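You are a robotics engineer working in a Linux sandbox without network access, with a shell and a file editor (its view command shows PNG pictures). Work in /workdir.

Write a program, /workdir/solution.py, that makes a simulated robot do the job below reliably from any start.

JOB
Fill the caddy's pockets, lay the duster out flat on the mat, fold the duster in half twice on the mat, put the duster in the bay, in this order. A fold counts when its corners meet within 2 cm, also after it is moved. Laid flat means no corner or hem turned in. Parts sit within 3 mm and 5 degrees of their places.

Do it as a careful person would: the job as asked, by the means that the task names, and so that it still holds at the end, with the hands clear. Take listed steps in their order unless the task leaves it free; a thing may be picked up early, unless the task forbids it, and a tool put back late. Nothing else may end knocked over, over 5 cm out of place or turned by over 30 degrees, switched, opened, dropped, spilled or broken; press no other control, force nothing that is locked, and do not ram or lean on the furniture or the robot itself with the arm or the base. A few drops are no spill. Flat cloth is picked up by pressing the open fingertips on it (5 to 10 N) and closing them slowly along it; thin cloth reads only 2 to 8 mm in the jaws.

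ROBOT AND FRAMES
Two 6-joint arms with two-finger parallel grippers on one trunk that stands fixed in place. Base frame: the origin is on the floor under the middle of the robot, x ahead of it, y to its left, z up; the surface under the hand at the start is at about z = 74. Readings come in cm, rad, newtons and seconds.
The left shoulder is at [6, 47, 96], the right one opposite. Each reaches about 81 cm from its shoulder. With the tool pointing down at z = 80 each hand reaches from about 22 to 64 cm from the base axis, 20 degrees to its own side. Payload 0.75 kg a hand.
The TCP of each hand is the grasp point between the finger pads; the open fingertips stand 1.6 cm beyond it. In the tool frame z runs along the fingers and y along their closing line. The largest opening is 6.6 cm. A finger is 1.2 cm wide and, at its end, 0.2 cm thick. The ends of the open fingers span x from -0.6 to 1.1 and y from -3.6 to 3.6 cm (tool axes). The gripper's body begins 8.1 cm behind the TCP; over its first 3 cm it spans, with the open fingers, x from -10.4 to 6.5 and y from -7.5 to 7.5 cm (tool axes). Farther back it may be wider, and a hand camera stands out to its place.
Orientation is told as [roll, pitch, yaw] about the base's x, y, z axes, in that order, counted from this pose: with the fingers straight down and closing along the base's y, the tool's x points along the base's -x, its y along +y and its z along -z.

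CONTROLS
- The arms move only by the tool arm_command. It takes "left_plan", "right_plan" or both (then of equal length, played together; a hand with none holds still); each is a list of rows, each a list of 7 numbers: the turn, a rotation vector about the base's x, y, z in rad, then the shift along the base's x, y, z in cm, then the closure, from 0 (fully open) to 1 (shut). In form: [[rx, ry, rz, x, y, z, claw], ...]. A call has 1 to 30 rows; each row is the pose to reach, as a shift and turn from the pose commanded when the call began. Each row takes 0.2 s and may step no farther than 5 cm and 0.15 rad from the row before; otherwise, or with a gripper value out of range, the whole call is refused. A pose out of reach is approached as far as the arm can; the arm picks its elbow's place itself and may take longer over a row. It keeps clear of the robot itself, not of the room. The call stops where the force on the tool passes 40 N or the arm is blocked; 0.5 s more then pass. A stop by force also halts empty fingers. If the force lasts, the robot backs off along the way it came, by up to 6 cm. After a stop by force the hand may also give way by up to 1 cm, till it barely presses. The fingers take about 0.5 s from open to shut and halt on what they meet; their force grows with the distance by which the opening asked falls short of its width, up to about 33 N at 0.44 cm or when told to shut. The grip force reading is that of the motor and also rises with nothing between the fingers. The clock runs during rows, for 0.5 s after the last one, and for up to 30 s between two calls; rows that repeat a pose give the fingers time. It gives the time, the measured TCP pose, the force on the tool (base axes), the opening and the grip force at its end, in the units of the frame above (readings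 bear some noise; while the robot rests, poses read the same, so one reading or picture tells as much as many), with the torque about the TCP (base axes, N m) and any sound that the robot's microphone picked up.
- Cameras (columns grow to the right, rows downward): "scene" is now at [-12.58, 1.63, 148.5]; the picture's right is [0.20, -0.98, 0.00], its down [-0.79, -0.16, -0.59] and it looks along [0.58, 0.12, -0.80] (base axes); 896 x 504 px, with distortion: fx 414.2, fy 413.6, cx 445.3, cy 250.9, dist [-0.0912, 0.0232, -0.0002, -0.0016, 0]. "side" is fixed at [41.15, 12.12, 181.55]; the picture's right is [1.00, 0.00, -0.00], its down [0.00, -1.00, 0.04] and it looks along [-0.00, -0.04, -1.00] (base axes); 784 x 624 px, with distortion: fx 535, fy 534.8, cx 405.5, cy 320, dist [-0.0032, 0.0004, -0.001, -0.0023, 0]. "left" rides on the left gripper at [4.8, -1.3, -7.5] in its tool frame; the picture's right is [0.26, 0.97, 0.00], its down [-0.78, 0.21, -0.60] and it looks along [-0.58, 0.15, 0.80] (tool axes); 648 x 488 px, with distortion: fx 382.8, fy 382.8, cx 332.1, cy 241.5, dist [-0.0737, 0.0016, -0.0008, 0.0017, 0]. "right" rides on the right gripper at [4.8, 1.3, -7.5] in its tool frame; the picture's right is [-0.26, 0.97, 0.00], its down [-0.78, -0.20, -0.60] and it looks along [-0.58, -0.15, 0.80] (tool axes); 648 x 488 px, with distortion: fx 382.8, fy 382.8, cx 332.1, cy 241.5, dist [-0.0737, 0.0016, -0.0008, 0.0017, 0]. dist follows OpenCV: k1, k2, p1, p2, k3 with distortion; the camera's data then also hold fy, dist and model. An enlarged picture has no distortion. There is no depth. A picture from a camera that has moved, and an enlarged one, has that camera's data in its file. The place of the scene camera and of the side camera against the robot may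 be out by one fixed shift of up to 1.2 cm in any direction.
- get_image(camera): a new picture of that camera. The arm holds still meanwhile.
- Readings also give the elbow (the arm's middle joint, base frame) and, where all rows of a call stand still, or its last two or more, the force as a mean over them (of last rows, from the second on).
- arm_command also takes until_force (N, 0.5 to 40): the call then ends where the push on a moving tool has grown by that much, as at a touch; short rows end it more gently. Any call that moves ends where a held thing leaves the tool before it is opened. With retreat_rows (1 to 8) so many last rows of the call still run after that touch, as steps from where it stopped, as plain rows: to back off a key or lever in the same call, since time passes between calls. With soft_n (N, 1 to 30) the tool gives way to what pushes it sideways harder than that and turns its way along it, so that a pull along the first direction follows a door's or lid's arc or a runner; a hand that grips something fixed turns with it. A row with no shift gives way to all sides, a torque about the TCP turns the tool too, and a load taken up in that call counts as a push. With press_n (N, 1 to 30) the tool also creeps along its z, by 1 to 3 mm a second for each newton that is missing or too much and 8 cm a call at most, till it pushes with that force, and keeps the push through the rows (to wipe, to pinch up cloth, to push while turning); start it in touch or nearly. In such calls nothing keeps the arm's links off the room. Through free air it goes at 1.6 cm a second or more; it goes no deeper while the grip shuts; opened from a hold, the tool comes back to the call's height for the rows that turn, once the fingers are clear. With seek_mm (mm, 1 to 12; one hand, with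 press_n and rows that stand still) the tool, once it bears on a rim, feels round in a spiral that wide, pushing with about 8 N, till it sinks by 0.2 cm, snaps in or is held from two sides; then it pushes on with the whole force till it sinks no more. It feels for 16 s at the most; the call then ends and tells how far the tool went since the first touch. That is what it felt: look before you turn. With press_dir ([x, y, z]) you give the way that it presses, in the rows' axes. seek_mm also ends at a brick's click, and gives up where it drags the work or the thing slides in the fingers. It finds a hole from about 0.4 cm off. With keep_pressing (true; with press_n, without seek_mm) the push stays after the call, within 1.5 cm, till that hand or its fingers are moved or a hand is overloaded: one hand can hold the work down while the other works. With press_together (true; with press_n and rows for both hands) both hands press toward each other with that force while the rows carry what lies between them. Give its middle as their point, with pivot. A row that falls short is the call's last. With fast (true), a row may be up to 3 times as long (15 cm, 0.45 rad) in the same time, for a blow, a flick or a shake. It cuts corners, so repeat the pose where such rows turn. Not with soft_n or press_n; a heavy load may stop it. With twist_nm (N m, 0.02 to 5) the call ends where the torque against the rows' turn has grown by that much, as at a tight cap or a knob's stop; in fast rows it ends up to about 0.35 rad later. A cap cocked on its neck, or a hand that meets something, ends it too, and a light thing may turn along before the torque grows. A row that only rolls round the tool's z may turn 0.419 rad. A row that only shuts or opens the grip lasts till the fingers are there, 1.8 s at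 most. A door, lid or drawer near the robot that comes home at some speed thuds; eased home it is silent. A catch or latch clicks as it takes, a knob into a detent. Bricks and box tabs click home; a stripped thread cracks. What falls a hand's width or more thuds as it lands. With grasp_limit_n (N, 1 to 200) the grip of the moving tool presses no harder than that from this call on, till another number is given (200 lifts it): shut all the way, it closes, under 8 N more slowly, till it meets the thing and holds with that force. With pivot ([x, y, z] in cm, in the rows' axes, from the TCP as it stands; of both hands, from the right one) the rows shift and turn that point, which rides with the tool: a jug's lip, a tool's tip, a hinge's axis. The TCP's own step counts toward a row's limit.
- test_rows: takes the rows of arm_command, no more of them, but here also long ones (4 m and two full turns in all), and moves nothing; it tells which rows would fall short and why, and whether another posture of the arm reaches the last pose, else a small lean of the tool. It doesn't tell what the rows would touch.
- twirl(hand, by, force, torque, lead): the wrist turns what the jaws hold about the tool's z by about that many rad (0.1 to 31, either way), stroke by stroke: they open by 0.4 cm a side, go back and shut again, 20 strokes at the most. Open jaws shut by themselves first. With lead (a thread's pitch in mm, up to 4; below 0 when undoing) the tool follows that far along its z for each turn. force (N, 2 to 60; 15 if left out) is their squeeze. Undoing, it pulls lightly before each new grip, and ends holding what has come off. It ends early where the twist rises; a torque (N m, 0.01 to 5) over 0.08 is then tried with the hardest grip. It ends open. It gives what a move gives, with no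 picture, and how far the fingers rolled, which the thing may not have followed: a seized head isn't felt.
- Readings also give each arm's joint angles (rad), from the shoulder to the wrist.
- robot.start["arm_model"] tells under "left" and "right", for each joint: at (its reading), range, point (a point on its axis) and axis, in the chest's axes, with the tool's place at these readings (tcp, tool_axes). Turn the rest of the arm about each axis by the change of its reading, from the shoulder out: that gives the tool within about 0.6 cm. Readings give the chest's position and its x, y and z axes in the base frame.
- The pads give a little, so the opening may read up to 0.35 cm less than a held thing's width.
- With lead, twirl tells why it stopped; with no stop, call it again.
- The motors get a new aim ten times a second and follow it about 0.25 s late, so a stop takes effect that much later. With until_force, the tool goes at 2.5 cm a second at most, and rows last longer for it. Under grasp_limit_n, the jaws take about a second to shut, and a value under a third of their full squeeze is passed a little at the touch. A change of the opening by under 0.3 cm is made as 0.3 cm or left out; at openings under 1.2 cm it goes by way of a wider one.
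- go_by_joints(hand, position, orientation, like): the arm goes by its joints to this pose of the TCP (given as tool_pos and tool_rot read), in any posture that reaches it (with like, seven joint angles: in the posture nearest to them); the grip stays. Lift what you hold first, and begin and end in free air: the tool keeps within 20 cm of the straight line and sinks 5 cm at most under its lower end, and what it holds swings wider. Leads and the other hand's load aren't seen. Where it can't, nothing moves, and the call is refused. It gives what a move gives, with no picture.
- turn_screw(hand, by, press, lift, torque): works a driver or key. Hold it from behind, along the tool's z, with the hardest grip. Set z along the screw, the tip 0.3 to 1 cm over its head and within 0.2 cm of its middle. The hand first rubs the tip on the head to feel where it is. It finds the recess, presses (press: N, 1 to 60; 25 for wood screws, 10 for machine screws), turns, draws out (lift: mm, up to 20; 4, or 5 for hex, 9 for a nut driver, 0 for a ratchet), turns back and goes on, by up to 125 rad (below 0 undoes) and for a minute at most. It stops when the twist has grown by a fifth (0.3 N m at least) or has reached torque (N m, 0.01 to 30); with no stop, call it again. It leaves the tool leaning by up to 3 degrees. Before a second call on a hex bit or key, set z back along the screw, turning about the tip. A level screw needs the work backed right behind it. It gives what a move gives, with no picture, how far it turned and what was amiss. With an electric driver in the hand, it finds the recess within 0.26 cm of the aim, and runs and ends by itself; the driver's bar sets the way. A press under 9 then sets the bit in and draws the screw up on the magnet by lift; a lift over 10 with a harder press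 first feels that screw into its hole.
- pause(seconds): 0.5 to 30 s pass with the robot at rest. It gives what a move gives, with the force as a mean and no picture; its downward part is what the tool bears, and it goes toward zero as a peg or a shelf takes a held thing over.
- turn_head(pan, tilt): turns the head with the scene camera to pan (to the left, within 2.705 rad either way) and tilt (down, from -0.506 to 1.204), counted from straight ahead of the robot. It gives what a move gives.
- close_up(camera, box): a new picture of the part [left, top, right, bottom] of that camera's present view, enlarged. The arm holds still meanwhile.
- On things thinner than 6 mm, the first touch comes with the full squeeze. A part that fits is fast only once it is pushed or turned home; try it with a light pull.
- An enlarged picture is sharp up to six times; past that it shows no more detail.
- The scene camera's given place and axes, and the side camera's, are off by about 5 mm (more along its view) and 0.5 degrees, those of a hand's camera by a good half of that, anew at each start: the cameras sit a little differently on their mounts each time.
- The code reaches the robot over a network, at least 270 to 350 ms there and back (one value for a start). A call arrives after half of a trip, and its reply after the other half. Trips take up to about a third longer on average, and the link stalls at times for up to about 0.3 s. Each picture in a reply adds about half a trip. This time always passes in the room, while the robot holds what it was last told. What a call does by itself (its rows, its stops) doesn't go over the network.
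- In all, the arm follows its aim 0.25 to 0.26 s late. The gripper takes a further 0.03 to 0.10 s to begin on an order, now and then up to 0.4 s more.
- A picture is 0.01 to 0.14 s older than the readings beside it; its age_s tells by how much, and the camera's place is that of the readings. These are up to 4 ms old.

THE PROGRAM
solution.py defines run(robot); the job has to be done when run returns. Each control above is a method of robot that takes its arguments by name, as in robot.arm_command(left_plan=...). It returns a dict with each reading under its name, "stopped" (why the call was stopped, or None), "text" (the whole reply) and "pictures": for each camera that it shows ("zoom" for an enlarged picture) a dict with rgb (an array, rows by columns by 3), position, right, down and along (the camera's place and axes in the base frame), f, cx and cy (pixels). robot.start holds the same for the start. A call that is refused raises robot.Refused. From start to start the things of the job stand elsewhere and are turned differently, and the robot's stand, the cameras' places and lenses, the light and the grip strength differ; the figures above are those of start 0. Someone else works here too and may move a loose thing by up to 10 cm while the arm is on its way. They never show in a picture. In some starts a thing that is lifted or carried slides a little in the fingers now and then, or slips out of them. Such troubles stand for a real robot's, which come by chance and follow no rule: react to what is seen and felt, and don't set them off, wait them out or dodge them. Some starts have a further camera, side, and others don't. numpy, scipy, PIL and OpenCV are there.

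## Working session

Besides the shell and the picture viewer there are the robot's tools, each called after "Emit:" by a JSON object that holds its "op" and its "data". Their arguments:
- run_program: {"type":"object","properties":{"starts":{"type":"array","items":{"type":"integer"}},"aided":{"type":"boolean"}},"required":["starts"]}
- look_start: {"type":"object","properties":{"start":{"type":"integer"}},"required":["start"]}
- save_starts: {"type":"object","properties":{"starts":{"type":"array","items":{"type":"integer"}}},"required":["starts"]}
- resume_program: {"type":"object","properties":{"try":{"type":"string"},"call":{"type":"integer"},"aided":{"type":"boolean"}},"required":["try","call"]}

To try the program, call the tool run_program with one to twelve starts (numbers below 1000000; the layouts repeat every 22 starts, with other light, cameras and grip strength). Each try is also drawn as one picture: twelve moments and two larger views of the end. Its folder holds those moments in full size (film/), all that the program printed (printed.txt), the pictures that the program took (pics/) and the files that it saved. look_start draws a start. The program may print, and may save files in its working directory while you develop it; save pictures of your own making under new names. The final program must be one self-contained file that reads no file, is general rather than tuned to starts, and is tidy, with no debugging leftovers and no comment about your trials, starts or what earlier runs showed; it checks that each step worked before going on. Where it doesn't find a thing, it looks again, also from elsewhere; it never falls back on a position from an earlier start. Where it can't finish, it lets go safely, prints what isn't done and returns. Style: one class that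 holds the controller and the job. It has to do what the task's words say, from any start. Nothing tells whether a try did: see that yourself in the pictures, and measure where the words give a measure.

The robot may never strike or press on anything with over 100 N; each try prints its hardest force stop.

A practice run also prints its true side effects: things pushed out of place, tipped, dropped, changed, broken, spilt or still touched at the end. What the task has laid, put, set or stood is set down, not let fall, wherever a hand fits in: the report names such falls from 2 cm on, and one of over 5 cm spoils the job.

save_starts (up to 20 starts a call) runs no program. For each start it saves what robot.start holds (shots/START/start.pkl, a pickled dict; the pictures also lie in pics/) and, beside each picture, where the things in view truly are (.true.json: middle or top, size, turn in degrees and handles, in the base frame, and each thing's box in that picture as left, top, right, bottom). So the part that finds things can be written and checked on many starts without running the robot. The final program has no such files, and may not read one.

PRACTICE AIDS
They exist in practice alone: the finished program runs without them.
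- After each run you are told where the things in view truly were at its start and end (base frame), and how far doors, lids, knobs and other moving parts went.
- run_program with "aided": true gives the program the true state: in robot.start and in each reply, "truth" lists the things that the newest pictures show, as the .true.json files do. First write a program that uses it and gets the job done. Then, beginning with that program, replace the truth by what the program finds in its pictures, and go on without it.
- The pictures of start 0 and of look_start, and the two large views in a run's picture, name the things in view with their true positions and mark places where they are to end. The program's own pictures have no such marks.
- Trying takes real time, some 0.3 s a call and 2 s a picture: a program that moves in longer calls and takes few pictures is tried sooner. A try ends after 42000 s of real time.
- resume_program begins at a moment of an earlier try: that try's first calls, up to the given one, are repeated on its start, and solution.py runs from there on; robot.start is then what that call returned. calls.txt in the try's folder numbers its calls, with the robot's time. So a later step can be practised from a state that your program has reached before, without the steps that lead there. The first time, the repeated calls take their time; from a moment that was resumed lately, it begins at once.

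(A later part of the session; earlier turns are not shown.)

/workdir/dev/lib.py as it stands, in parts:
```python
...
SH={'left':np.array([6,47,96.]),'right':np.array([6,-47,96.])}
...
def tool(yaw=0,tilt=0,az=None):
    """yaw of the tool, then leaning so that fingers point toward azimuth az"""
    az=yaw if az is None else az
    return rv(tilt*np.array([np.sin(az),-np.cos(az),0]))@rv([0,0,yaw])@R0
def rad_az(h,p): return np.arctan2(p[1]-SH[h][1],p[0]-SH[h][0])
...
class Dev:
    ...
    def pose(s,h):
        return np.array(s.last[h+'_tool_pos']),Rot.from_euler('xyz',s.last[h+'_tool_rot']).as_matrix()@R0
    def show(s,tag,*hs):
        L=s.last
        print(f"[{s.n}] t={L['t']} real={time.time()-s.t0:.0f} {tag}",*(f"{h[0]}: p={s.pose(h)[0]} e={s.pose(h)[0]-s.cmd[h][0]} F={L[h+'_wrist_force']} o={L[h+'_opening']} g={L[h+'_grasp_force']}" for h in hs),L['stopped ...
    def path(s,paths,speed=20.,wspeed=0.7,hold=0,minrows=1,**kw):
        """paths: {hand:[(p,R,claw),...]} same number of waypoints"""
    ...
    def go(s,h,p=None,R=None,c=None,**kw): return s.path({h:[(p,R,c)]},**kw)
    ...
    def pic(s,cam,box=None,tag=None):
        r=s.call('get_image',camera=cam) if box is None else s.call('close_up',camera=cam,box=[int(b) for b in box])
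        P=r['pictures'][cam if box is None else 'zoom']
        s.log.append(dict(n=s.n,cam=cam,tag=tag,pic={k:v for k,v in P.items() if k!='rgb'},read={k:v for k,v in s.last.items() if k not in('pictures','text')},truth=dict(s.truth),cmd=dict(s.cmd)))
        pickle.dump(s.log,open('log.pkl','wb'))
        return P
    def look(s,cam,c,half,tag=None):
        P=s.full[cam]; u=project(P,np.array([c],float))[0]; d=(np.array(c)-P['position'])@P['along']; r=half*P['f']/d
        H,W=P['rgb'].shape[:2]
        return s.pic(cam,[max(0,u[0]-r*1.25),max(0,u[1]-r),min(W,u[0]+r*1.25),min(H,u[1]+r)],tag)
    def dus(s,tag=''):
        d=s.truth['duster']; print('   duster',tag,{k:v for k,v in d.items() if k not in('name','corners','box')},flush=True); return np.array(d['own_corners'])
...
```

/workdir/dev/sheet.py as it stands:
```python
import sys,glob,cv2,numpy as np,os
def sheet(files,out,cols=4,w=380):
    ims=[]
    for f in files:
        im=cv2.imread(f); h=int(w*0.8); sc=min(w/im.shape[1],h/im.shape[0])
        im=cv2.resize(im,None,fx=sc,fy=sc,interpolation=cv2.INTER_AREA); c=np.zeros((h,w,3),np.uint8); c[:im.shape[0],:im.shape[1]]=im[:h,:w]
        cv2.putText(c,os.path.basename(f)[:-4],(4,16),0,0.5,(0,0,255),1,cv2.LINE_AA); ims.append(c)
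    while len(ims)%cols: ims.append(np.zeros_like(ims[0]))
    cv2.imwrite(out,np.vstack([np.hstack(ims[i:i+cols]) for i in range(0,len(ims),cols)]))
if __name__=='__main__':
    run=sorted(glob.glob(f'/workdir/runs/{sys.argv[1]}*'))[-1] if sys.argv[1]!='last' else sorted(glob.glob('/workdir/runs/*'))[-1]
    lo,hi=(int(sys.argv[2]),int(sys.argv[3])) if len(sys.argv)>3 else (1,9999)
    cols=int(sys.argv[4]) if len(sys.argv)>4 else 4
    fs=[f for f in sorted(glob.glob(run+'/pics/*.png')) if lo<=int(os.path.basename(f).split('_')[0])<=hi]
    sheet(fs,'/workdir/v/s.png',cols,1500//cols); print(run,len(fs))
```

View /workdir/v/s.png

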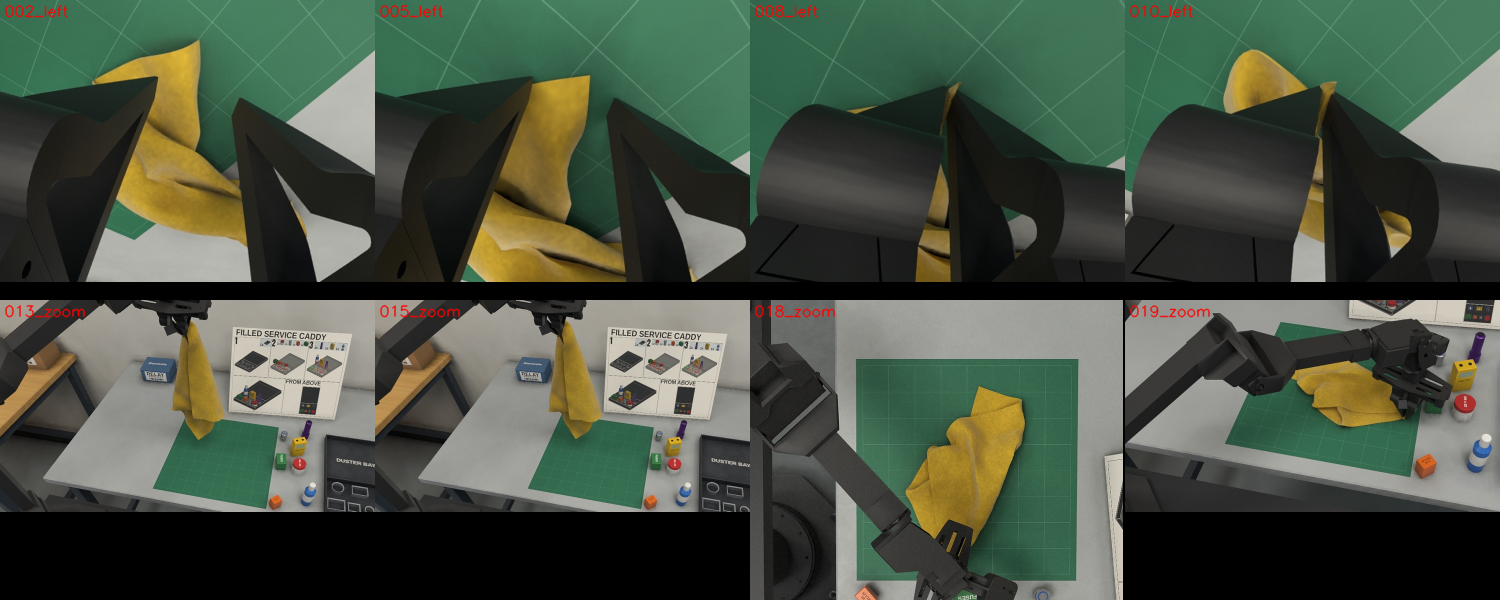

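```bash
cd /workdir; cat >> dev/lib.py <<'E'

L,Rr='left','right'
def wrap(a): return (a+np.pi)%(2*np.pi)-np.pi
def unit(v): v=np.array(v,float); return v/np.linalg.norm(v)
def reach_pose(h,p,yaw,lim=58.5):
    for t in np.arange(0,1.5,0.02):
        R=tool(yaw,t)
        if np.linalg.norm(np.array(p)-20*R[:,2]-SH[h])<lim: return R
    return tool(yaw,0.8)
def near_yaw(h,p,yaw):
    az=rad_az(h,p); return az+wrap(2*(yaw-az))/2
def pinch(d,h,p,yaw,gap=3.6,z0=82,depth=0.8,pics=False):
    yaw=near_yaw(h,p,yaw); R=reach_pose(h,[p[0],p[1],76],yaw); c=1-gap/6.59
    tip=np.array([p[0],p[1],74.]); q=tip-1.6*R[:,2]
    cur=d.cmd[h][0]
    d.path({h:[([cur[0],cur[1],max(cur[2],z0+3)],None,None),([q[0],q[1],z0+3],R,c),([q[0],q[1],77.5],R,c)]})
    m=d.pose(h)[0]
    d.go(h,d.cmd[h][0]+[q[0]-m[0],q[1]-m[1],-3.5],until_force=6,speed=6); d.show('touch',h)
    d.go(h,d.cmd[h][0]+[0,0,-depth],hold=1); d.show('press',h)
    if pics: d.pic(h)
    d.go(h,c=1,minrows=7,hold=2); d.show('pinch',h)
    return yaw
def release(d,hs,gap=3.0,up=8):
    d.path({h:[(None,None,1-gap/6.59)] for h in hs},minrows=3,hold=1)
    d.path({h:[(d.cmd[h][0]+[0,0,up],None,None)] for h in hs})
def park(d):
    d.path({L:[([30,50,100],tool(0),0)],Rr:[([30,-50,100],tool(0),0)]},speed=24)
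def top(d,c=(45,0),half=26,tag=None): return d.look('side',[c[0],c[1],74],half,tag)
E
cat > solution.py <<'E'
import sys; sys.path.insert(0,'/workdir/dev')
from lib import *
def run(robot):
    print(time.ctime())
    d=Dev(robot); d.full=robot.start['pictures']
    C=d.dus(); cen=np.array(d.truth['duster']['centre']); mat=np.array(d.truth['mat']['top'])
    park(d); top(d,cen,18)
    ia=int(np.argmax(np.linalg.norm((C-cen)[:,:2],axis=1))); A=C[ia]; u=unit((cen-A)[:2]); print('A',ia)
    pinch(d,L,A[:2]+1.8*u,np.arctan2(u[1],u[0]))
    d.path({L:[(d.cmd[L][0]+[0,0,15],None),([40,0,116],tool(-0.9,0.9))]})
    d.path({L:[([40,-10,113],tool(-1.0,1.1))]}); d.look('scene',[40,-10,95],26); d.dus('hang')
    d.path({L:[([40,-8,108],None),([40,6,92],tool(-1.0,0.6)),([40,20,80],tool(-1.0,0.3)),([40,26,77],None)]},speed=14); d.show('laid',L)
    top(d,(42,5),24); C=d.dus('trail')
    ic=int(np.argmax(np.linalg.norm(C-C[ia],axis=1))); Cc=C[ic]; u=unit((C[ia]-Cc)[:2]); n=np.array([-u[1],u[0]])
    P=Cc[:2]+5.5*u+2.5*n
    pinch(d,Rr,P,np.arctan2(u[1],u[0]))
    w=np.linalg.norm(P-d.pose(L)[0][:2]); print('w',w)
    d.path({h:[(d.cmd[h][0]+[0,0,10],None),([33,s*(w/2+0.5),103],tool(-s*1.1,0.4))] for h,s in((L,1),(Rr,-1))}); d.show('up',L,Rr)
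    d.look('scene',[33,0,90],26); d.dus('stretched')
    d.path({h:[([33,s*(w/2+.5),94],None),([46,s*(w/2+.5),81],None),([54,s*(w/2+.5),77],None)] for h,s in((L,1),(Rr,-1))},speed=14); d.show('down',L,Rr)
    top(d,(42,0),24); C=d.dus('double')
    release(d,[Rr])
    o=[i for i in range(4) if i not in(ia,ic)]; ib=min(o,key=lambda i:C[i][0]); B=C[ib]; cen=np.array(d.truth['duster']['centre']); u=unit((cen-B)[:2])
    pinch(d,Rr,B[:2]+1.8*u,np.arctan2(u[1],u[0]))
    w=25.
    d.path({h:[(d.cmd[h][0]+[0,0,12],None),([52,mat[1]+3+s*w/2,108],tool(-s*0.8,0.9))] for h,s in((L,1),(Rr,-1))}); d.show('up',L,Rr)
    d.look('scene',[52,mat[1],92],26); d.dus('edge')
    x0=mat[0]-13
    d.path({h:[([x0+29,mat[1]+3+s*w/2,100],tool(-s*0.8,0.9)),([x0+15,mat[1]+3+s*w/2,85],tool(-s*0.8,0.5)),([x0+5,mat[1]+3+s*w/2,78],tool(-s*0.8,0.2)),([x0,mat[1]+3+s*w/2,76.5],None)] for h,s in((L,1),(Rr,-1))},speed=14); d.show('down',L,Rr)
    release(d,[L,Rr]); park(d); top(d,mat,22); d.dus('flat')
    print(time.ctime())
E
cat > dev/multi.py <<'E'
import sys,glob,os; sys.path.insert(0,'/workdir/dev')
from sheet import sheet
n=int(sys.argv[1]); cols=int(sys.argv[2]); sel=sys.argv[3] if len(sys.argv)>3 else None
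runs=sorted(glob.glob('/workdir/runs/*'))[-n:]; fs=[]
for r in runs:
    f=[x for x in sorted(glob.glob(r+'/pics/*.png')) if not os.path.basename(x).startswith('000')]
    if sel: f=eval('f['+sel+']')
    f=f[:cols] if n>1 else f
    fs+=f+[f[-1]]*(cols-len(f))
sheet(fs,'/workdir/v/s.png',cols,1680//cols); print(runs)
E
```

```text
(no output)
```

Emit:
{"op": "run_program", "data": {"starts": [9,10,13,16], "aided": true}}

```text
start 9: the program ran to its end; ended at 76 s after 32 calls; force stops 0; side effects: none; picture: runs/005_start9/film.png
truly, at the start (base frame, cm): lens cleaner bottle middle [56.5, -36.7, 78.8], turned 165.0 degrees; pocket line tester middle [27.2, -33.4, 77.4], turned 69.0 degrees; pocket torch middle [35.5, -31.1, 77.8], turned 45.0 degrees; fuse case middle [42.3, -34.2, 75.8], turned 6.0 degrees; spare lock relay middle [41.6, -25.8, 75.9], turned 62.0 degrees; spare push switch middle [48.1, -28.5, 75.8], turned -164.0 degrees; small screw pot middle [50.2, -36.2, 76.0], turned -158.0 degrees; duster middle [39.4, 13.9, 75.5], its own corners [[44.1, 20.2, 74.1], [40.2, 14.9, 74.1], [29.0, 5.1, 74.1], [29.5, 14.5, 74.1]], 28% lying open; mat top [39.6, -6.0, 74.0], turned -90.0 degrees; bay top [45.6, -52.5, 74.4], turned -90.0 degrees; service caddy middle [38.8, -52.5, 75.2], turned -90.0 degrees; leaflet middle [74.3, -35.7, 87.3], turned -87.0 degrees
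truly, at the end (base frame, cm): lens cleaner bottle middle [56.5, -36.7, 78.8], turned 165.0 degrees; pocket line tester middle [27.2, -33.4, 77.4], turned 69.0 degrees; pocket torch middle [35.5, -31.1, 77.8], turned 45.0 degrees; fuse case middle [42.3, -34.2, 75.8], turned 6.0 degrees; spare lock relay middle [41.6, -25.8, 75.9], turned 62.0 degrees; spare push switch middle [48.1, -28.5, 75.8], turned -164.0 degrees; small screw pot middle [50.2, -36.2, 76.0], turned -158.0 degrees; duster middle [37.0, 13.0, 75.6], its own corners [[46.5, 20.2, 74.1], [47.6, 7.4, 74.1], [22.4, 9.6, 74.4], [29.2, 14.2, 74.1]], 29% lying open; mat top [39.6, -6.0, 74.0], turned -90.0 degrees; bay top [45.6, -52.5, 74.4], turned -90.0 degrees; service caddy middle [38.8, -52.5, 75.2], turned -90.0 degrees
, [41.3, 23.8, 76.8], [28.7, 21.4, 74.1]], 'lies_open': 0.35}
[13] t=37.8 real=161 touch r: p=[34.34  8.03 75.19] e=[0. 0. 0.] F=[4.1, 8.4, 2.6] o=3.59 g=0.1 stopped in row 3 (right hand): the force on the tool changed by as much as was asked; the commanded pose now lies on the row's line, as far along as the tool got
[14] t=39.0 real=166 press r: p=[34.32  7.96 75.19] e=[-0.02 -0.07  0.8 ] F=[-2.6, -4.9, 5.5] o=3.59 g=0.1 
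[15] t=42.4 real=180 pinch r: p=[34.3   7.93 75.06] e=[-0.04 -0.1   0.67] F=[0.0, -0.4, 2.9] o=0.0 g=24.9 
w 18.219175089615565
[16] t=45.2 real=194 up l: p=[ 33.02   9.49 103.67] e=[ 0.02 -0.12  0.67] F=[-2.7, 3.2, -1.7] o=0.38 g=4.4 r: p=[ 33.03  -9.16 103.12] e=[0.03 0.45 0.12] F=[3.5, 4.5, 0.5] o=0.0 g=24.9 
   duster stretched {'centre': [32.3, 11.3, 88.2], 'top_z': 103.9, 'own_corners': [[39.2, 15.0, 74.1], [25.9, 12.0, 76.8], [34.1, 7.6, 102.7], [32.1, 7.8, 89.1]], 'lies_open': 0.11}
[18] t=49.4 real=215 down l: p=[54.02  9.5  77.15] e=[ 0.02 -0.11  0.15] F=[-5.9, 4.2, 2.9] o=0.38 g=4.4 r: p=[53.63 -9.7  77.38] e=[-0.37 -0.09  0.38] F=[-5.6, -3.6, 0.9] o=0.0 g=25.0 
   duster double {'centre': [42.4, 12.6, 75.6], 'top_z': 78.9, 'own_corners': [[42.2, 11.7, 74.1], [31.3, 15.9, 75.3], [55.1, 7.5, 76.2], [40.6, 6.0, 74.1]], 'lies_open': 0.26}
[23] t=56.8 real=253 touch r: p=[40.5   6.73 76.82] e=[0. 0. 0.] F=[2.9, 3.0, -1.8] o=3.57 g=0.1 stopped in row 2 (right hand): the force on the tool changed by as much as was asked; the commanded pose now lies on the row's line, as far along as the tool got
[24] t=58.0 real=260 press r: p=[40.62  6.83 76.89] e=[0.12 0.1  0.87] F=[-0.5, -1.0, 1.9] o=3.57 g=0.0 
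[25] t=60.6 real=272 pinch r: p=[40.71  6.83 76.89] e=[0.21 0.1  0.87] F=[1.4, 2.1, 0.8] o=0.0 g=24.4 
[26] t=63.8 real=286 up l: p=[ 53.01   8.84 107.26] e=[ 1.01 -0.66 -0.74] F=[5.2, -3.3, 0.9] o=0.38 g=4.2 r: p=[ 52.39 -14.71 108.23] e=[0.39 0.79 0.23] F=[4.4, 3.5, 0.2] o=0.0 g=23.6 
   duster edge {'centre': [52.7, 9.4, 91.2], 'top_z': 108.0, 'own_corners': [[54.2, 15.0, 74.1], [47.4, 8.5, 79.7], [55.0, 7.3, 107.4], [55.3, 5.6, 92.4]], 'lies_open': 0.13}
[28] t=68.9 real=307 down l: p=[27.05  9.49 77.08] e=[ 0.45 -0.01  0.58] F=[1.9, -2.8, -0.4] o=0.38 g=4.5 r: p=[ 27.06 -15.07  77.9 ] e=[0.46 0.43 1.4 ] F=[2.5, 2.6, -0.6] o=0.0 g=24.0 
   duster flat {'centre': [37.0, 13.0, 75.6], 'top_z': 80.7, 'own_corners': [[46.5, 20.2, 74.1], [47.6, 7.4, 74.1], [22.4, 9.6, 74.4], [29.2, 14.2, 74.1]], 'lies_open': 0.29}
Tue Dec 29 16:48:09 2026

start 10: the program ran to its end; ended at 80 s after 32 calls; force stops 0; side effects: none; picture: runs/005_start10/film.png
truly, at the start (base frame, cm): lens cleaner bottle middle [61.5, -38.7, 78.8], turned 29.0 degrees; pocket line tester middle [45.7, -34.6, 77.4], turned -109.0 degrees; pocket torch middle [37.1, -32.2, 77.8], turned -14.0 degrees; fuse case middle [31.1, -37.2, 75.8], turned 63.0 degrees; spare lock relay middle [45.7, -40.9, 75.9], turned -56.0 degrees; spare push switch middle [55.4, -42.5, 75.8], turned -163.0 degrees; small screw pot middle [39.2, -42.2, 76.0], turned -98.0 degrees; duster middle [38.5, 9.7, 75.9], its own corners [[43.8, 17.6, 74.1], [40.8, 9.6, 74.1], [26.8, 6.2, 74.1], [40.3, 2.4, 75.1]], 24% lying open; mat top [44.6, -11.0, 74.0], turned -90.0 degrees; bay top [50.6, -57.5, 74.4], turned -90.0 degrees; service caddy middle [43.8, -57.5, 75.2], turned -90.0 degrees
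truly, at the end (base frame, cm): lens cleaner bottle middle [61.5, -38.7, 78.8], turned 29.0 degrees; pocket line tester middle [45.7, -34.6, 77.4], turned -109.0 degrees; pocket torch middle [37.1, -32.2, 77.8], turned -14.0 degrees; fuse case middle [31.1, -37.2, 75.8], turned 63.0 degrees; spare lock relay middle [45.7, -40.9, 75.9], turned -56.0 degrees; spare push switch middle [55.4, -42.5, 75.8], turned -163.0 degrees; small screw pot middle [39.2, -42.2, 76.0], turned -98.0 degrees; duster middle [41.6, -18.8, 75.5], its own corners [[49.4, -15.0, 74.1], [34.3, -16.3, 74.1], [42.1, -14.4, 74.4], [52.7, -22.7, 74.2]], 38% lying open; mat top [44.6, -11.0, 74.0], turned -90.0 degrees; bay top [50.6, -57.5, 74.4], turned -90.0 degrees; service caddy middle [43.8, -57.5, 75.2], turned -90.0 degrees
.6, 1.0, 75.4]], 'lies_open': 0.26}
[13] t=33.4 real=78 touch r: p=[39.48 11.71 76.22] e=[0. 0. 0.] F=[2.1, 4.6, 2.2] o=2.86 g=1.7 stopped in row 2 (right hand): the force on the tool changed by as much as was asked; the commanded pose now lies on the row's line, as far along as the tool got
[14] t=34.8 real=87 press r: p=[39.43 11.74 76.21] e=[-0.05  0.03  0.79] F=[-1.7, -2.2, 4.6] o=3.6 g=0.0 
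[15] t=39.6 real=118 pinch r: p=[39.35 11.8  76.29] e=[-0.13  0.09  0.87] F=[0.1, 0.1, 0.9] o=0.24 g=25.5 
w 13.088579789264175
[16] t=42.5 real=134 up l: p=[ 33.07   6.86 102.9 ] e=[ 0.07 -0.18 -0.1 ] F=[-2.1, 3.4, -1.5] o=0.0 g=15.5 r: p=[ 33.35  -6.42 103.79] e=[0.35 0.62 0.79] F=[2.9, 5.2, 0.5] o=0.24 g=25.9 
   duster stretched {'centre': [32.2, -6.2, 88.9], 'top_z': 104.2, 'own_corners': [[37.3, -8.6, 94.3], [32.9, -2.5, 74.1], [27.8, -6.4, 74.8], [33.5, -6.3, 94.7]], 'lies_open': 0.13}
[18] t=47.0 real=154 down l: p=[53.9   7.   76.85] e=[-0.1  -0.04 -0.15] F=[-4.9, 3.6, 1.6] o=0.0 g=15.5 r: p=[53.41 -6.93 78.  ] e=[-0.59  0.11  1.  ] F=[-6.1, -4.0, 1.1] o=0.24 g=26.0 
   duster double {'centre': [41.5, -6.2, 75.8], 'top_z': 80.0, 'own_corners': [[50.0, -9.4, 74.1], [34.1, -2.4, 74.1], [29.4, -6.6, 74.9], [46.4, -7.2, 74.2]], 'lies_open': 0.36}
[23] t=58.1 real=181 touch r: p=[35.56 -3.1  75.86] e=[0. 0. 0.] F=[-0.8, -2.7, 0.3] o=3.26 g=0.6 stopped in row 3 (right hand): the force on the tool changed by as much as was asked; the commanded pose now lies on the row's line, as far along as the tool got
[24] t=59.4 real=185 press r: p=[35.75 -2.86 75.88] e=[0.19 0.24 0.82] F=[-3.2, -4.8, 6.2] o=3.59 g=0.2 
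[25] t=63.3 real=205 pinch r: p=[35.84 -2.74 75.75] e=[0.28 0.36 0.69] F=[0.9, 1.1, 6.8] o=0.19 g=25.7 
[26] t=67.0 real=228 up l: p=[ 52.78   3.78 106.75] e=[ 0.78 -0.72 -1.25] F=[5.5, -4.7, 2.3] o=0.0 g=15.2 r: p=[ 52.47 -20.3  106.8 ] e=[ 0.47  0.2  -1.2 ] F=[-0.1, 0.4, -2.5] o=0.19 g=26.1 
   duster edge {'centre': [55.4, -17.7, 98.0], 'top_z': 108.8, 'own_corners': [[53.4, -15.6, 86.5], [52.6, -18.9, 99.1], [53.1, -17.4, 91.2], [57.3, -18.8, 83.3]], 'lies_open': 0.15}
[28] t=72.6 real=255 down l: p=[31.6   4.56 76.15] e=[ 0.    0.06 -0.35] F=[3.5, -4.0, -3.0] o=0.0 g=15.5 r: p=[ 31.77 -20.27  76.8 ] e=[0.17 0.23 0.3 ] F=[3.1, 2.8, -2.5] o=0.19 g=25.7 
   duster flat {'centre': [41.6, -18.8, 75.5], 'top_z': 79.6, 'own_corners': [[49.4, -15.0, 74.1], [34.3, -16.3, 74.1], [42.1, -14.4, 74.4], [52.7, -22.7, 74.2]], 'lies_open': 0.38}
Tue Dec 29 16:47:22 2026

start 13: the program ran to its end; ended at 73 s after 32 calls; force stops 0; side effects: none; picture: runs/005_start13/film.png
truly, at the start (base frame, cm): lens cleaner bottle middle [37.5, -38.2, 78.8], turned -21.0 degrees; pocket line tester middle [43.2, -41.3, 77.4], turned -94.0 degrees; pocket torch middle [62.9, -43.1, 77.8], turned -32.0 degrees; fuse case middle [31.1, -31.7, 75.8], turned 34.0 degrees; spare lock relay middle [45.8, -33.5, 75.9], turned 110.0 degrees; spare push switch middle [60.8, -34.4, 75.8], turned -40.0 degrees; small screw pot middle [27.8, -39.3, 76.0], turned -7.0 degrees; duster middle [50.4, 15.9, 75.9], its own corners [[53.9, 23.5, 74.1], [53.9, 15.9, 74.1], [42.9, 4.3, 74.1], [55.6, 15.5, 74.6]], 24% lying open; mat top [44.6, -11.0, 74.0], turned -90.0 degrees; bay top [50.6, -57.5, 74.4], turned -90.0 degrees; service caddy middle [43.8, -57.5, 75.2],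 turned -90.0 degrees
truly, at the end (base frame, cm): lens cleaner bottle middle [37.5, -38.2, 78.8], turned -21.0 degrees; pocket line tester middle [43.2, -41.3, 77.4], turned -94.0 degrees; pocket torch middle [62.9, -43.1, 77.8], turned -32.0 degrees; fuse case middle [31.1, -31.7, 75.8], turned 34.0 degrees; spare lock relay middle [45.8, -33.5, 75.9], turned 110.0 degrees; spare push switch middle [60.8, -34.4, 75.8], turned -40.0 degrees; small screw pot middle [27.8, -39.3, 76.0], turned -7.0 degrees; duster middle [43.4, 6.6, 75.3], its own corners [[39.9, 4.4, 74.1], [47.8, 2.0, 74.4], [29.7, 2.1, 74.1], [47.8, 1.8, 74.4]], 30% lying open; mat top [44.6, -11.0, 74.0], turned -90.0 degrees; bay top [50.6, -57.5, 74.4], turned -90.0 degrees; service caddy middle [43.8, -57.5, 75.2], turned -90.0 degrees
 1.0] o=0.24 g=27.8 
   duster trail {'centre': [40.7, 11.7, 74.8], 'top_z': 78.6, 'own_corners': [[50.2, -5.1, 74.1], [31.1, 6.0, 74.1], [41.1, 23.8, 77.0], [41.8, 7.6, 74.2]], 'lies_open': 0.43}
[13] t=32.0 real=120 touch r: p=[46.38 -0.94 75.72] e=[0. 0. 0.] F=[4.5, 5.9, 2.6] o=3.55 g=0.2 stopped in row 3 (right hand): the force on the tool changed by as much as was asked; the commanded pose now lies on the row's line, as far along as the tool got
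[14] t=33.2 real=127 press r: p=[46.38 -0.96 75.69] e=[ 0.   -0.02  0.77] F=[5.6, 5.0, 6.8] o=3.53 g=0.1 
[15] t=36.1 real=140 pinch r: p=[46.36 -1.12 75.58] e=[-0.02 -0.18  0.66] F=[1.4, 0.8, 6.9] o=0.0 g=22.0 
w 27.0087173251018
[16] t=38.9 real=152 up l: p=[ 33.27  13.58 102.93] e=[ 0.27 -0.42 -0.07] F=[-0.7, -0.4, -2.5] o=0.24 g=27.8 r: p=[ 33.28 -13.79 103.21] e=[0.28 0.21 0.21] F=[3.2, 3.1, 0.3] o=0.0 g=22.1 
   duster stretched {'centre': [34.7, 13.6, 84.1], 'top_z': 103.9, 'own_corners': [[45.9, 6.8, 74.1], [23.9, 15.6, 78.3], [34.2, 11.7, 102.4], [29.5, 11.0, 77.0]], 'lies_open': 0.19}
[18] t=43.2 real=173 down l: p=[53.63 13.76 77.83] e=[-0.37 -0.24  0.83] F=[-4.2, 3.2, 0.7] o=0.24 g=28.2 r: p=[ 53.47 -14.42  77.43] e=[-0.53 -0.42  0.43] F=[-3.2, -2.1, 1.0] o=0.0 g=22.3 
   duster double {'centre': [43.0, 14.9, 76.0], 'top_z': 79.4, 'own_corners': [[46.8, 5.9, 74.1], [30.8, 13.3, 74.8], [54.6, 11.7, 77.1], [39.8, 11.1, 76.3]], 'lies_open': 0.23}
[23] t=51.2 real=207 touch r: p=[31.32 13.05 79.54] e=[-0.23 -0.57  5.54] F=[-0.4, 1.6, 0.4] o=3.6 g=0.0 
[24] t=52.4 real=213 press r: p=[31.29 12.61 77.93] e=[-0.26 -1.01  4.73] F=[0.9, 5.7, -0.7] o=3.6 g=0.2 
[25] t=56.0 real=227 pinch r: p=[31.3  12.6  77.92] e=[-0.25 -1.02  4.72] F=[-0.9, -5.6, 1.7] o=0.0 g=21.6 
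[26] t=59.9 real=243 up l: p=[ 52.37   3.77 106.63] e=[ 0.37 -0.73 -1.37] F=[4.0, -4.3, -0.5] o=0.24 g=28.0 r: p=[ 52.15 -21.36 112.7 ] e=[ 0.15 -0.86  4.7 ] F=[-1.4, -0.1, -1.0] o=0.0 g=21.7 
   duster edge {'centre': [51.9, 3.5, 87.2], 'top_z': 108.3, 'own_corners': [[46.1, 3.5, 74.1], [52.8, -1.2, 80.3], [54.1, 2.3, 107.2], [49.9, -0.1, 81.8]], 'lies_open': 0.12}
[28] t=65.3 real=268 down l: p=[31.47  4.47 76.38] e=[-0.13 -0.03 -0.12] F=[3.4, -4.5, -3.3] o=0.24 g=27.4 r: p=[ 31.4  -21.21  81.84] e=[-0.2  -0.71  5.34] F=[2.6, 2.8, -2.5] o=0.0 g=20.9 
   duster flat {'centre': [43.4, 6.6, 75.3], 'top_z': 79.0, 'own_corners': [[39.9, 4.4, 74.1], [47.8, 2.0, 74.4], [29.7, 2.1, 74.1], [47.8, 1.8, 74.4]], 'lies_open': 0.3}
Tue Dec 29 16:47:35 2026

start 16: the program ran to its end; ended at 83 s after 32 calls; force stops 0; side effects: none; picture: runs/005_start16/film.png
truly, at the start (base frame, cm): lens cleaner bottle middle [29.9, -28.0, 78.8], turned -121.0 degrees; pocket line tester middle [24.9, -36.0, 77.4], turned 55.0 degrees; pocket torch middle [54.7, -33.1, 77.8], turned -50.0 degrees; fuse case middle [22.1, -28.8, 75.8], turned 62.0 degrees; spare lock relay middle [42.2, -36.0, 75.9], turned -58.0 degrees; spare push switch middle [48.0, -27.8, 75.8], turned 69.0 degrees; small screw pot middle [41.6, -26.9, 76.1], turned -113.0 degrees; duster middle [43.1, 17.9, 75.9], its own corners [[47.3, 25.4, 74.1], [42.8, 18.2, 74.1], [32.7, 9.8, 74.1], [48.9, 13.4, 74.1]], 24% lying open; mat top [39.6, -6.0, 74.0], turned -90.0 degrees; bay top [45.6, -52.5, 74.4], turned -90.0 degrees; service caddy middle [38.8, -52.5, 75.2], turned -90.0 degrees
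truly, at the end (base frame, cm): lens cleaner bottle middle [29.9, -28.0, 78.8], turned -121.0 degrees; pocket line tester middle [24.9, -36.0, 77.4], turned 55.0 degrees; pocket torch middle [54.7, -33.1, 77.8], turned -50.0 degrees; fuse case middle [22.1, -28.8, 75.8], turned 62.0 degrees; spare lock relay middle [42.2, -36.0, 75.9], turned -58.0 degrees; spare push switch middle [48.0, -27.8, 75.8], turned 69.0 degrees; small screw pot middle [41.6, -26.9, 76.1], turned -113.0 degrees; duster middle [44.3, 5.1, 75.1], its own corners [[43.3, -3.5, 74.1], [51.3, 15.2, 74.1], [26.2, 11.1, 74.1], [46.6, 12.0, 74.3]], 43% lying open; mat top [39.6, -6.0, 74.0], turned -90.0 degrees; bay top [45.6, -52.5, 74.4], turned -90.0 degrees; service caddy middle [38.8, -52.5, 75.2], turned -90.0 degrees
.4, 74.7], [40.4, 4.1, 74.1]], 'lies_open': 0.55}
[13] t=36.6 real=139 touch r: p=[41.42 -9.02 75.83] e=[0. 0. 0.] F=[0.4, 0.4, 4.1] o=3.51 g=0.2 stopped in row 3 (right hand): the force on the tool changed by as much as was asked; the commanded pose now lies on the row's line, as far along as the tool got
[14] t=37.8 real=146 press r: p=[41.52 -8.89 75.82] e=[0.1  0.13 0.79] F=[-1.6, -1.9, 8.0] o=3.53 g=0.6 
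[15] t=41.5 real=164 pinch r: p=[41.53 -8.73 75.82] e=[0.11 0.29 0.79] F=[-1.9, -2.4, 5.2] o=0.21 g=32.8 
w 34.99273072228824
[16] t=44.2 real=178 up l: p=[ 33.25  17.76 102.68] e=[ 0.25 -0.24 -0.32] F=[-0.3, -0.5, -2.4] o=0.21 g=2.6 r: p=[ 33.21 -17.66 103.17] e=[0.21 0.34 0.17] F=[2.4, 2.9, 0.7] o=0.21 g=32.6 
   duster stretched {'centre': [34.5, -1.9, 95.1], 'top_z': 103.2, 'own_corners': [[31.7, -21.5, 98.6], [34.6, 0.5, 82.1], [32.5, 18.8, 98.9], [35.2, -5.4, 83.4]], 'lies_open': 0.15}
[18] t=48.6 real=204 down l: p=[53.42 17.82 77.45] e=[-0.58 -0.18  0.45] F=[-4.1, 2.1, 0.9] o=0.21 g=2.7 r: p=[ 53.73 -17.71  77.22] e=[-0.27  0.29  0.22] F=[-4.3, -1.3, 0.8] o=0.21 g=33.1 
   duster double {'centre': [48.7, -2.1, 74.6], 'top_z': 77.3, 'own_corners': [[54.0, -22.9, 74.6], [36.3, 0.4, 74.2], [52.0, 18.7, 74.1], [38.5, -5.3, 74.1]], 'lies_open': 0.51}
[23] t=58.4 real=245 touch r: p=[38.36  0.16 75.83] e=[0. 0. 0.] F=[1.5, 1.8, 2.5] o=3.59 g=0.0 stopped in row 3 (right hand): the force on the tool changed by as much as was asked; the commanded pose now lies on the row's line, as far along as the tool got
[24] t=59.7 real=252 press r: p=[38.42  0.22 75.85] e=[0.06 0.06 0.82] F=[-4.6, -5.8, 5.3] o=3.61 g=0.0 
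[25] t=67.4 real=282 pinch r: p=[38.5   0.37 75.84] e=[0.14 0.21 0.81] F=[-3.6, -6.4, 4.9] o=0.0 g=25.6 
[26] t=71.0 real=296 up l: p=[ 52.32   9.25 106.77] e=[ 0.32 -0.25 -1.23] F=[0.8, -0.8, -2.7] o=0.21 g=3.2 r: p=[ 52.47 -15.2  107.39] e=[ 0.47  0.3  -0.61] F=[5.1, 1.5, 1.1] o=0.0 g=25.7 
   duster edge {'centre': [53.8, 4.9, 87.2], 'top_z': 106.3, 'own_corners': [[48.1, -5.9, 74.1], [49.3, 14.5, 84.1], [52.7, 9.4, 103.5], [52.9, 13.0, 79.8]], 'lies_open': 0.12}
[28] t=76.3 real=316 down l: p=[26.57  9.5  77.05] e=[-0.03  0.    0.55] F=[1.1, -2.6, -0.6] o=0.21 g=3.0 r: p=[ 26.96 -15.38  77.09] e=[0.36 0.12 0.59] F=[0.4, 1.8, -0.8] o=0.0 g=25.6 
   duster flat {'centre': [44.3, 5.1, 75.1], 'top_z': 78.7, 'own_corners': [[43.3, -3.5, 74.1], [51.3, 15.2, 74.1], [26.2, 11.1, 74.1], [46.6, 12.0, 74.3]], 'lies_open': 0.43}
Tue Dec 29 16:48:12 2026
```

```bash
cd /workdir; for s in 9 10 13 16; do grep -v duster runs/005_start$s/printed.txt | head -7 | cut -c1-130; done; python3 dev/multi.py 4 7
```

```text
Tue Dec 29 16:42:46 2026
A 2
[4] t=10.6 real=20 touch l: p=[30.27  6.48 75.81] e=[0. 0. 0.] F=[1.8, -3.1, 3.1] o=3.61 g=0.0 stopped in row 3 (left hand): the f
[5] t=11.8 real=27 press l: p=[30.36  6.37 75.82] e=[ 0.09 -0.11  0.81] F=[-0.4, 0.7, 4.1] o=3.57 g=0.0 
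[6] t=19.6 real=68 pinch l: p=[30.39  6.35 75.77] e=[ 0.12 -0.13  0.76] F=[0.8, -0.8, 7.7] o=0.4 g=4.4 
[10] t=30.5 real=119 laid l: p=[40.06 25.64 77.9 ] e=[ 0.06 -0.36  0.9 ] F=[0.5, -0.3, 1.9] o=0.38 g=4.8 
[13] t=37.8 real=161 touch r: p=[34.34  8.03 75.19] e=[0. 0. 0.] F=[4.1, 8.4, 2.6] o=3.59 g=0.1 stopped in row 3 (right hand): the
Tue Dec 29 16:42:46 2026
A 2
[4] t=10.6 real=18 touch l: p=[28.5   6.59 76.02] e=[0. 0. 0.] F=[0.6, -0.9, 3.7] o=3.54 g=0.1 stopped in row 3 (left hand): the f
[5] t=12.0 real=24 press l: p=[28.58  6.44 76.  ] e=[ 0.08 -0.15  0.78] F=[-2.1, 2.3, 8.2] o=3.5 g=0.1 
[6] t=15.1 real=37 pinch l: p=[28.65  6.28 75.99] e=[ 0.15 -0.31  0.77] F=[-2.0, 1.8, 7.6] o=0.0 g=15.8 
[10] t=26.2 real=56 laid l: p=[40.12 25.68 77.61] e=[ 0.12 -0.32  0.61] F=[1.3, -0.7, 2.0] o=0.0 g=15.7 
[13] t=33.4 real=78 touch r: p=[39.48 11.71 76.22] e=[0. 0. 0.] F=[2.1, 4.6, 2.2] o=2.86 g=1.7 stopped in row 2 (right hand): the 
Tue Dec 29 16:42:46 2026
A 2
[4] t=10.1 real=19 touch l: p=[43.79  5.91 75.6 ] e=[0. 0. 0.] F=[1.8, -2.4, 2.5] o=3.6 g=0.2 stopped in row 3 (left hand): the fo
[5] t=11.4 real=25 press l: p=[43.84  5.86 75.6 ] e=[ 0.05 -0.05  0.8 ] F=[-2.1, 2.2, 3.8] o=3.6 g=0.1 
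[6] t=14.8 real=42 pinch l: p=[43.79  5.85 75.53] e=[ 0.   -0.06  0.73] F=[-1.8, 1.9, 5.6] o=0.24 g=27.8 
[10] t=25.4 real=88 laid l: p=[40.01 25.64 78.04] e=[ 0.01 -0.36  1.04] F=[0.6, -0.2, 1.0] o=0.24 g=27.8 
[13] t=32.0 real=120 touch r: p=[46.38 -0.94 75.72] e=[0. 0. 0.] F=[4.5, 5.9, 2.6] o=3.55 g=0.2 stopped in row 3 (right hand): the
Tue Dec 29 16:42:45 2026
A 2
[4] t=9.5 real=16 touch l: p=[34.2  10.87 76.18] e=[0. 0. 0.] F=[0.5, -0.8, 3.2] o=3.59 g=0.3 stopped in row 3 (left hand): the fo
[5] t=10.9 real=22 press l: p=[34.28 10.72 76.16] e=[ 0.08 -0.15  0.78] F=[-3.5, 3.0, 7.3] o=3.57 g=0.1 
[6] t=18.5 real=62 pinch l: p=[34.43 10.52 76.17] e=[ 0.23 -0.35  0.79] F=[-1.6, 1.9, 8.5] o=0.29 g=6.4 
[10] t=30.0 real=113 laid l: p=[39.99 25.78 77.6 ] e=[-0.01 -0.22  0.6 ] F=[0.7, -1.2, 1.5] o=0.21 g=2.7 
[13] t=36.6 real=139 touch r: p=[41.42 -9.02 75.83] e=[0. 0. 0.] F=[0.4, 0.4, 4.1] o=3.51 g=0.2 stopped in row 3 (right hand): the
['/workdir/runs/005_start10', '/workdir/runs/005_start13', '/workdir/runs/005_start16', '/workdir/runs/005_start9']
```

View /workdir/v/s.png

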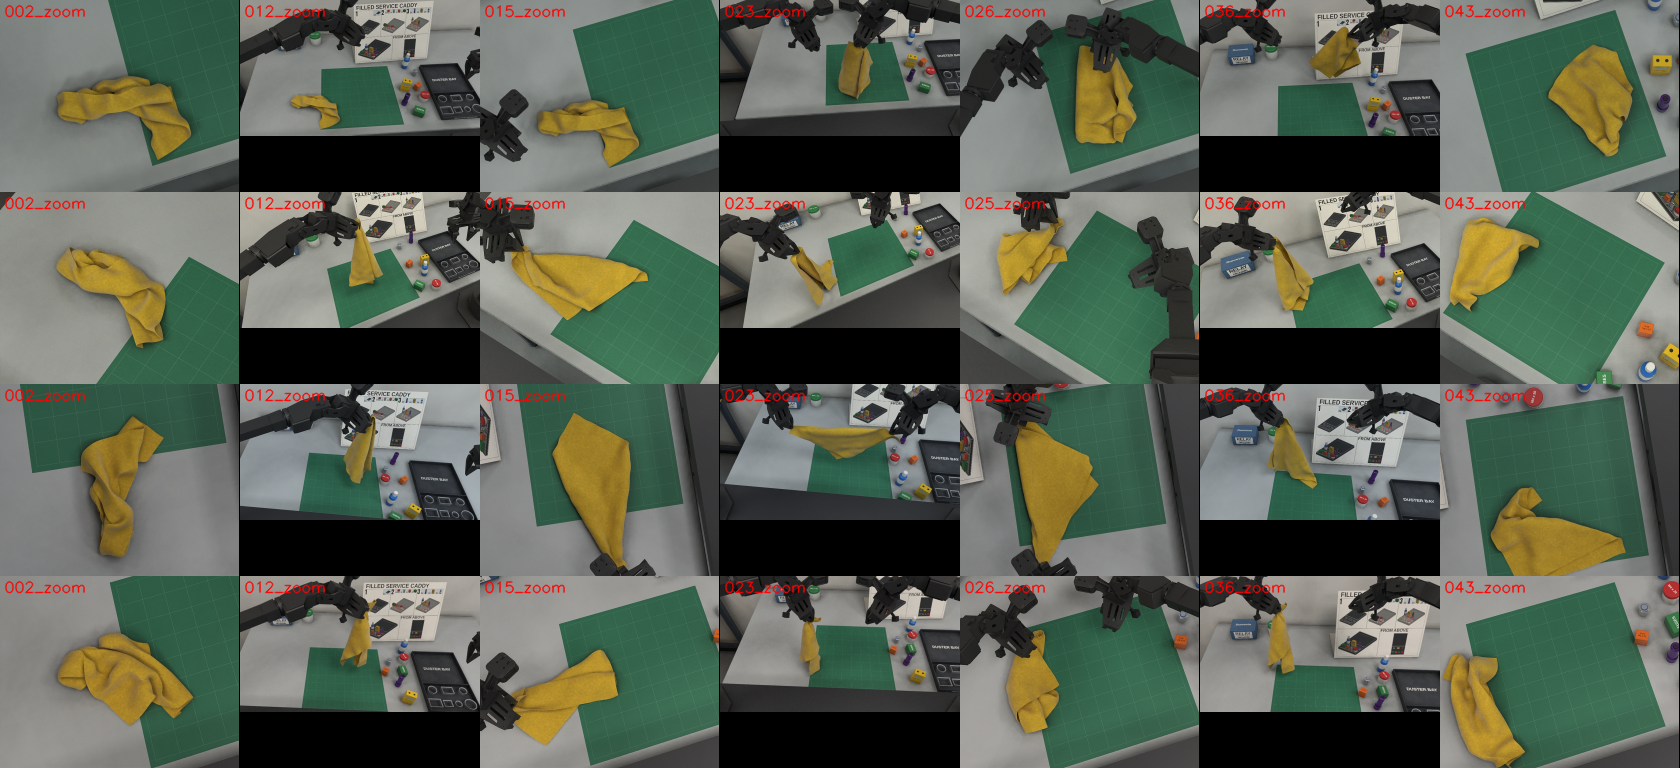

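```bash
cd /workdir; cat > solution.py <<'E'
import sys; sys.path.insert(0,'/workdir/dev')
from lib import *
def run(robot):
    sys.stdout=open('log.txt','w')
    d=Dev(robot); d.full=robot.start['pictures']; mat=np.array(d.truth['mat']['top'])
    pickle.dump({k:v for k,v in robot.start.items() if k!='pictures'},open('start.pkl','wb'))
    park(d); top(d,mat,22); d.look('scene',mat,22); d.pic('scene')
    rng=np.random.default_rng(1)
    for h,s in((Rr,-1),(L,1)):
        k=0
        while k<26:
            p=np.array([rng.uniform(28,58),rng.uniform(-10,38)*s,rng.uniform(88,102)])
            yaw=rad_az(h,p)+rng.uniform(-1.3,1.3); R=tool(yaw,rng.uniform(-0.35,0.6))
            if np.linalg.norm(p-20*R[:,2]-SH[h])>59: continue
            cam=p+R@[4.8,0,-7.5]; al=R@[-0.45,0,0.89]; hit=cam+al*(74-cam[2])/al[2]
            if np.abs(hit-mat)[:2].max()>17: continue
            k+=1
            d.go(h,p,R,0,hold=2); d.show('pose',h); d.pic(h,tag='cal')
        park(d)
E
```

```text
(no output)
```

Emit:
{"op": "run_program", "data": {"starts": [9,14,16], "aided": true}}

```text
start 9: the program ran to its end; ended at 165 s after 110 calls; force stops 0; side effects: none; picture: runs/006_start9/film.png
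truly, at the start (base frame, cm): lens cleaner bottle middle [56.5, -36.7, 78.8], turned 165.0 degrees; pocket line tester middle [27.2, -33.4, 77.4], turned 69.0 degrees; pocket torch middle [35.5, -31.1, 77.8], turned 45.0 degrees; fuse case middle [42.3, -34.2, 75.8], turned 6.0 degrees; spare lock relay middle [41.6, -25.8, 75.9], turned 62.0 degrees; spare push switch middle [48.1, -28.5, 75.8], turned -164.0 degrees; small screw pot middle [50.2, -36.2, 76.0], turned -158.0 degrees; duster middle [39.4, 13.9, 75.5], its own corners [[44.1, 20.2, 74.1], [40.2, 14.9, 74.1], [29.0, 5.1, 74.1], [29.5, 14.5, 74.1]], 28% lying open; mat top [39.6, -6.0, 74.0], turned -90.0 degrees; bay top [45.6, -52.5, 74.4], turned -90.0 degrees; service caddy middle [38.8, -52.5, 75.2], turned -90.0 degrees; leaflet middle [74.3, -35.7, 87.3], turned -87.0 degrees
truly, at the end (base frame, cm): lens cleaner bottle middle [56.5, -36.7, 78.8], turned 165.0 degrees; pocket line tester middle [27.2, -33.4, 77.4], turned 69.0 degrees; pocket torch middle [35.5, -31.1, 77.8], turned 45.0 degrees; fuse case middle [42.3, -34.2, 75.8], turned 6.0 degrees; spare lock relay middle [41.6, -25.8, 75.9], turned 62.0 degrees; spare push switch middle [48.1, -28.5, 75.8], turned -164.0 degrees; small screw pot middle [50.2, -36.2, 76.0], turned -158.0 degrees; duster middle [39.4, 13.9, 75.5], its own corners [[44.1, 20.2, 74.1], [40.2, 14.9, 74.1], [29.0, 5.1, 74.1], [29.5, 14.5, 74.1]], 28% lying open; mat top [39.6, -6.0, 74.0], turned -90.0 degrees; bay top [45.6, -52.5, 74.4], turned -90.0 degrees; service caddy middle [38.8, -52.5, 75.2], turned -90.0 degrees

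start 14: the program ran to its end; ended at 182 s after 110 calls; force stops 0; side effects: none; picture: runs/006_start14/film.png
truly, at the start (base frame, cm): lens cleaner bottle middle [22.9, -17.9, 78.8], turned 139.0 degrees; pocket line tester middle [35.0, -18.8, 77.4], turned 17.0 degrees; pocket torch middle [52.2, -17.6, 77.8], turned 60.0 degrees; fuse case middle [26.5, -24.2, 75.8], turned 11.0 degrees; spare lock relay middle [56.8, -26.5, 75.9], turned 84.0 degrees; spare push switch middle [44.8, -15.5, 75.8], turned -152.0 degrees; small screw pot middle [35.6, -26.9, 76.1], turned -70.0 degrees; duster middle [43.9, 25.0, 75.7], its own corners [[46.9, 32.7, 74.1], [45.3, 23.6, 74.1], [36.9, 13.8, 74.1], [46.8, 16.6, 75.0]], 20% lying open; mat top [39.6, 4.0, 74.0], turned -90.0 degrees; bay top [45.6, -42.5, 74.4], turned -90.0 degrees; service caddy middle [38.8, -42.5, 75.2], turned -90.0 degrees; leaflet middle [71.9, -21.0, 87.3], turned -97.0 degrees
truly, at the end (base frame, cm): lens cleaner bottle middle [22.9, -17.9, 78.8], turned 139.0 degrees; pocket line tester middle [35.0, -18.8, 77.4], turned 17.0 degrees; pocket torch middle [52.2, -17.6, 77.8], turned 60.0 degrees; fuse case middle [26.5, -24.2, 75.8], turned 11.0 degrees; spare lock relay middle [56.8, -26.5, 75.9], turned 84.0 degrees; spare push switch middle [44.8, -15.5, 75.8], turned -152.0 degrees; small screw pot middle [35.6, -26.9, 76.1], turned -70.0 degrees; duster middle [43.9, 25.0, 75.7], its own corners [[46.9, 32.7, 74.1], [45.3, 23.6, 74.1], [36.9, 13.8, 74.1], [46.8, 16.6, 75.0]], 20% lying open; mat top [39.6, 4.0, 74.0], turned -90.0 degrees; bay top [45.6, -42.5, 74.4], turned -90.0 degrees; service caddy middle [38.8, -42.5, 75.2], turned -90.0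 degrees

start 16: the program ran to its end; ended at 173 s after 110 calls; force stops 0; side effects: none; picture: runs/006_start16/film.png
truly, at the start (base frame, cm): lens cleaner bottle middle [29.9, -28.0, 78.8], turned -121.0 degrees; pocket line tester middle [24.9, -36.0, 77.4], turned 55.0 degrees; pocket torch middle [54.7, -33.1, 77.8], turned -50.0 degrees; fuse case middle [22.1, -28.8, 75.8], turned 62.0 degrees; spare lock relay middle [42.2, -36.0, 75.9], turned -58.0 degrees; spare push switch middle [48.0, -27.8, 75.8], turned 69.0 degrees; small screw pot middle [41.6, -26.9, 76.1], turned -113.0 degrees; duster middle [43.1, 17.9, 75.9], its own corners [[47.3, 25.4, 74.1], [42.8, 18.2, 74.1], [32.7, 9.8, 74.1], [48.9, 13.4, 74.1]], 24% lying open; mat top [39.6, -6.0, 74.0], turned -90.0 degrees; bay top [45.6, -52.5, 74.4], turned -90.0 degrees; service caddy middle [38.8, -52.5, 75.2], turned -90.0 degrees
truly, at the end (base frame, cm): lens cleaner bottle middle [29.9, -28.0, 78.8], turned -121.0 degrees; pocket line tester middle [24.9, -36.0, 77.4], turned 55.0 degrees; pocket torch middle [54.7, -33.1, 77.8], turned -50.0 degrees; fuse case middle [22.1, -28.8, 75.8], turned 62.0 degrees; spare lock relay middle [42.2, -36.0, 75.9], turned -58.0 degrees; spare push switch middle [48.0, -27.8, 75.8], turned 69.0 degrees; small screw pot middle [41.6, -26.9, 76.1], turned -113.0 degrees; duster middle [43.1, 17.9, 75.9], its own corners [[47.3, 25.4, 74.1], [42.8, 18.2, 74.1], [32.7, 9.8, 74.1], [48.9, 13.4, 74.1]], 24% lying open; mat top [39.6, -6.0, 74.0], turned -90.0 degrees; bay top [45.6, -52.5, 74.4], turned -90.0 degrees; service caddy middle [38.8, -52.5, 75.2], turned -90.0 degrees
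```

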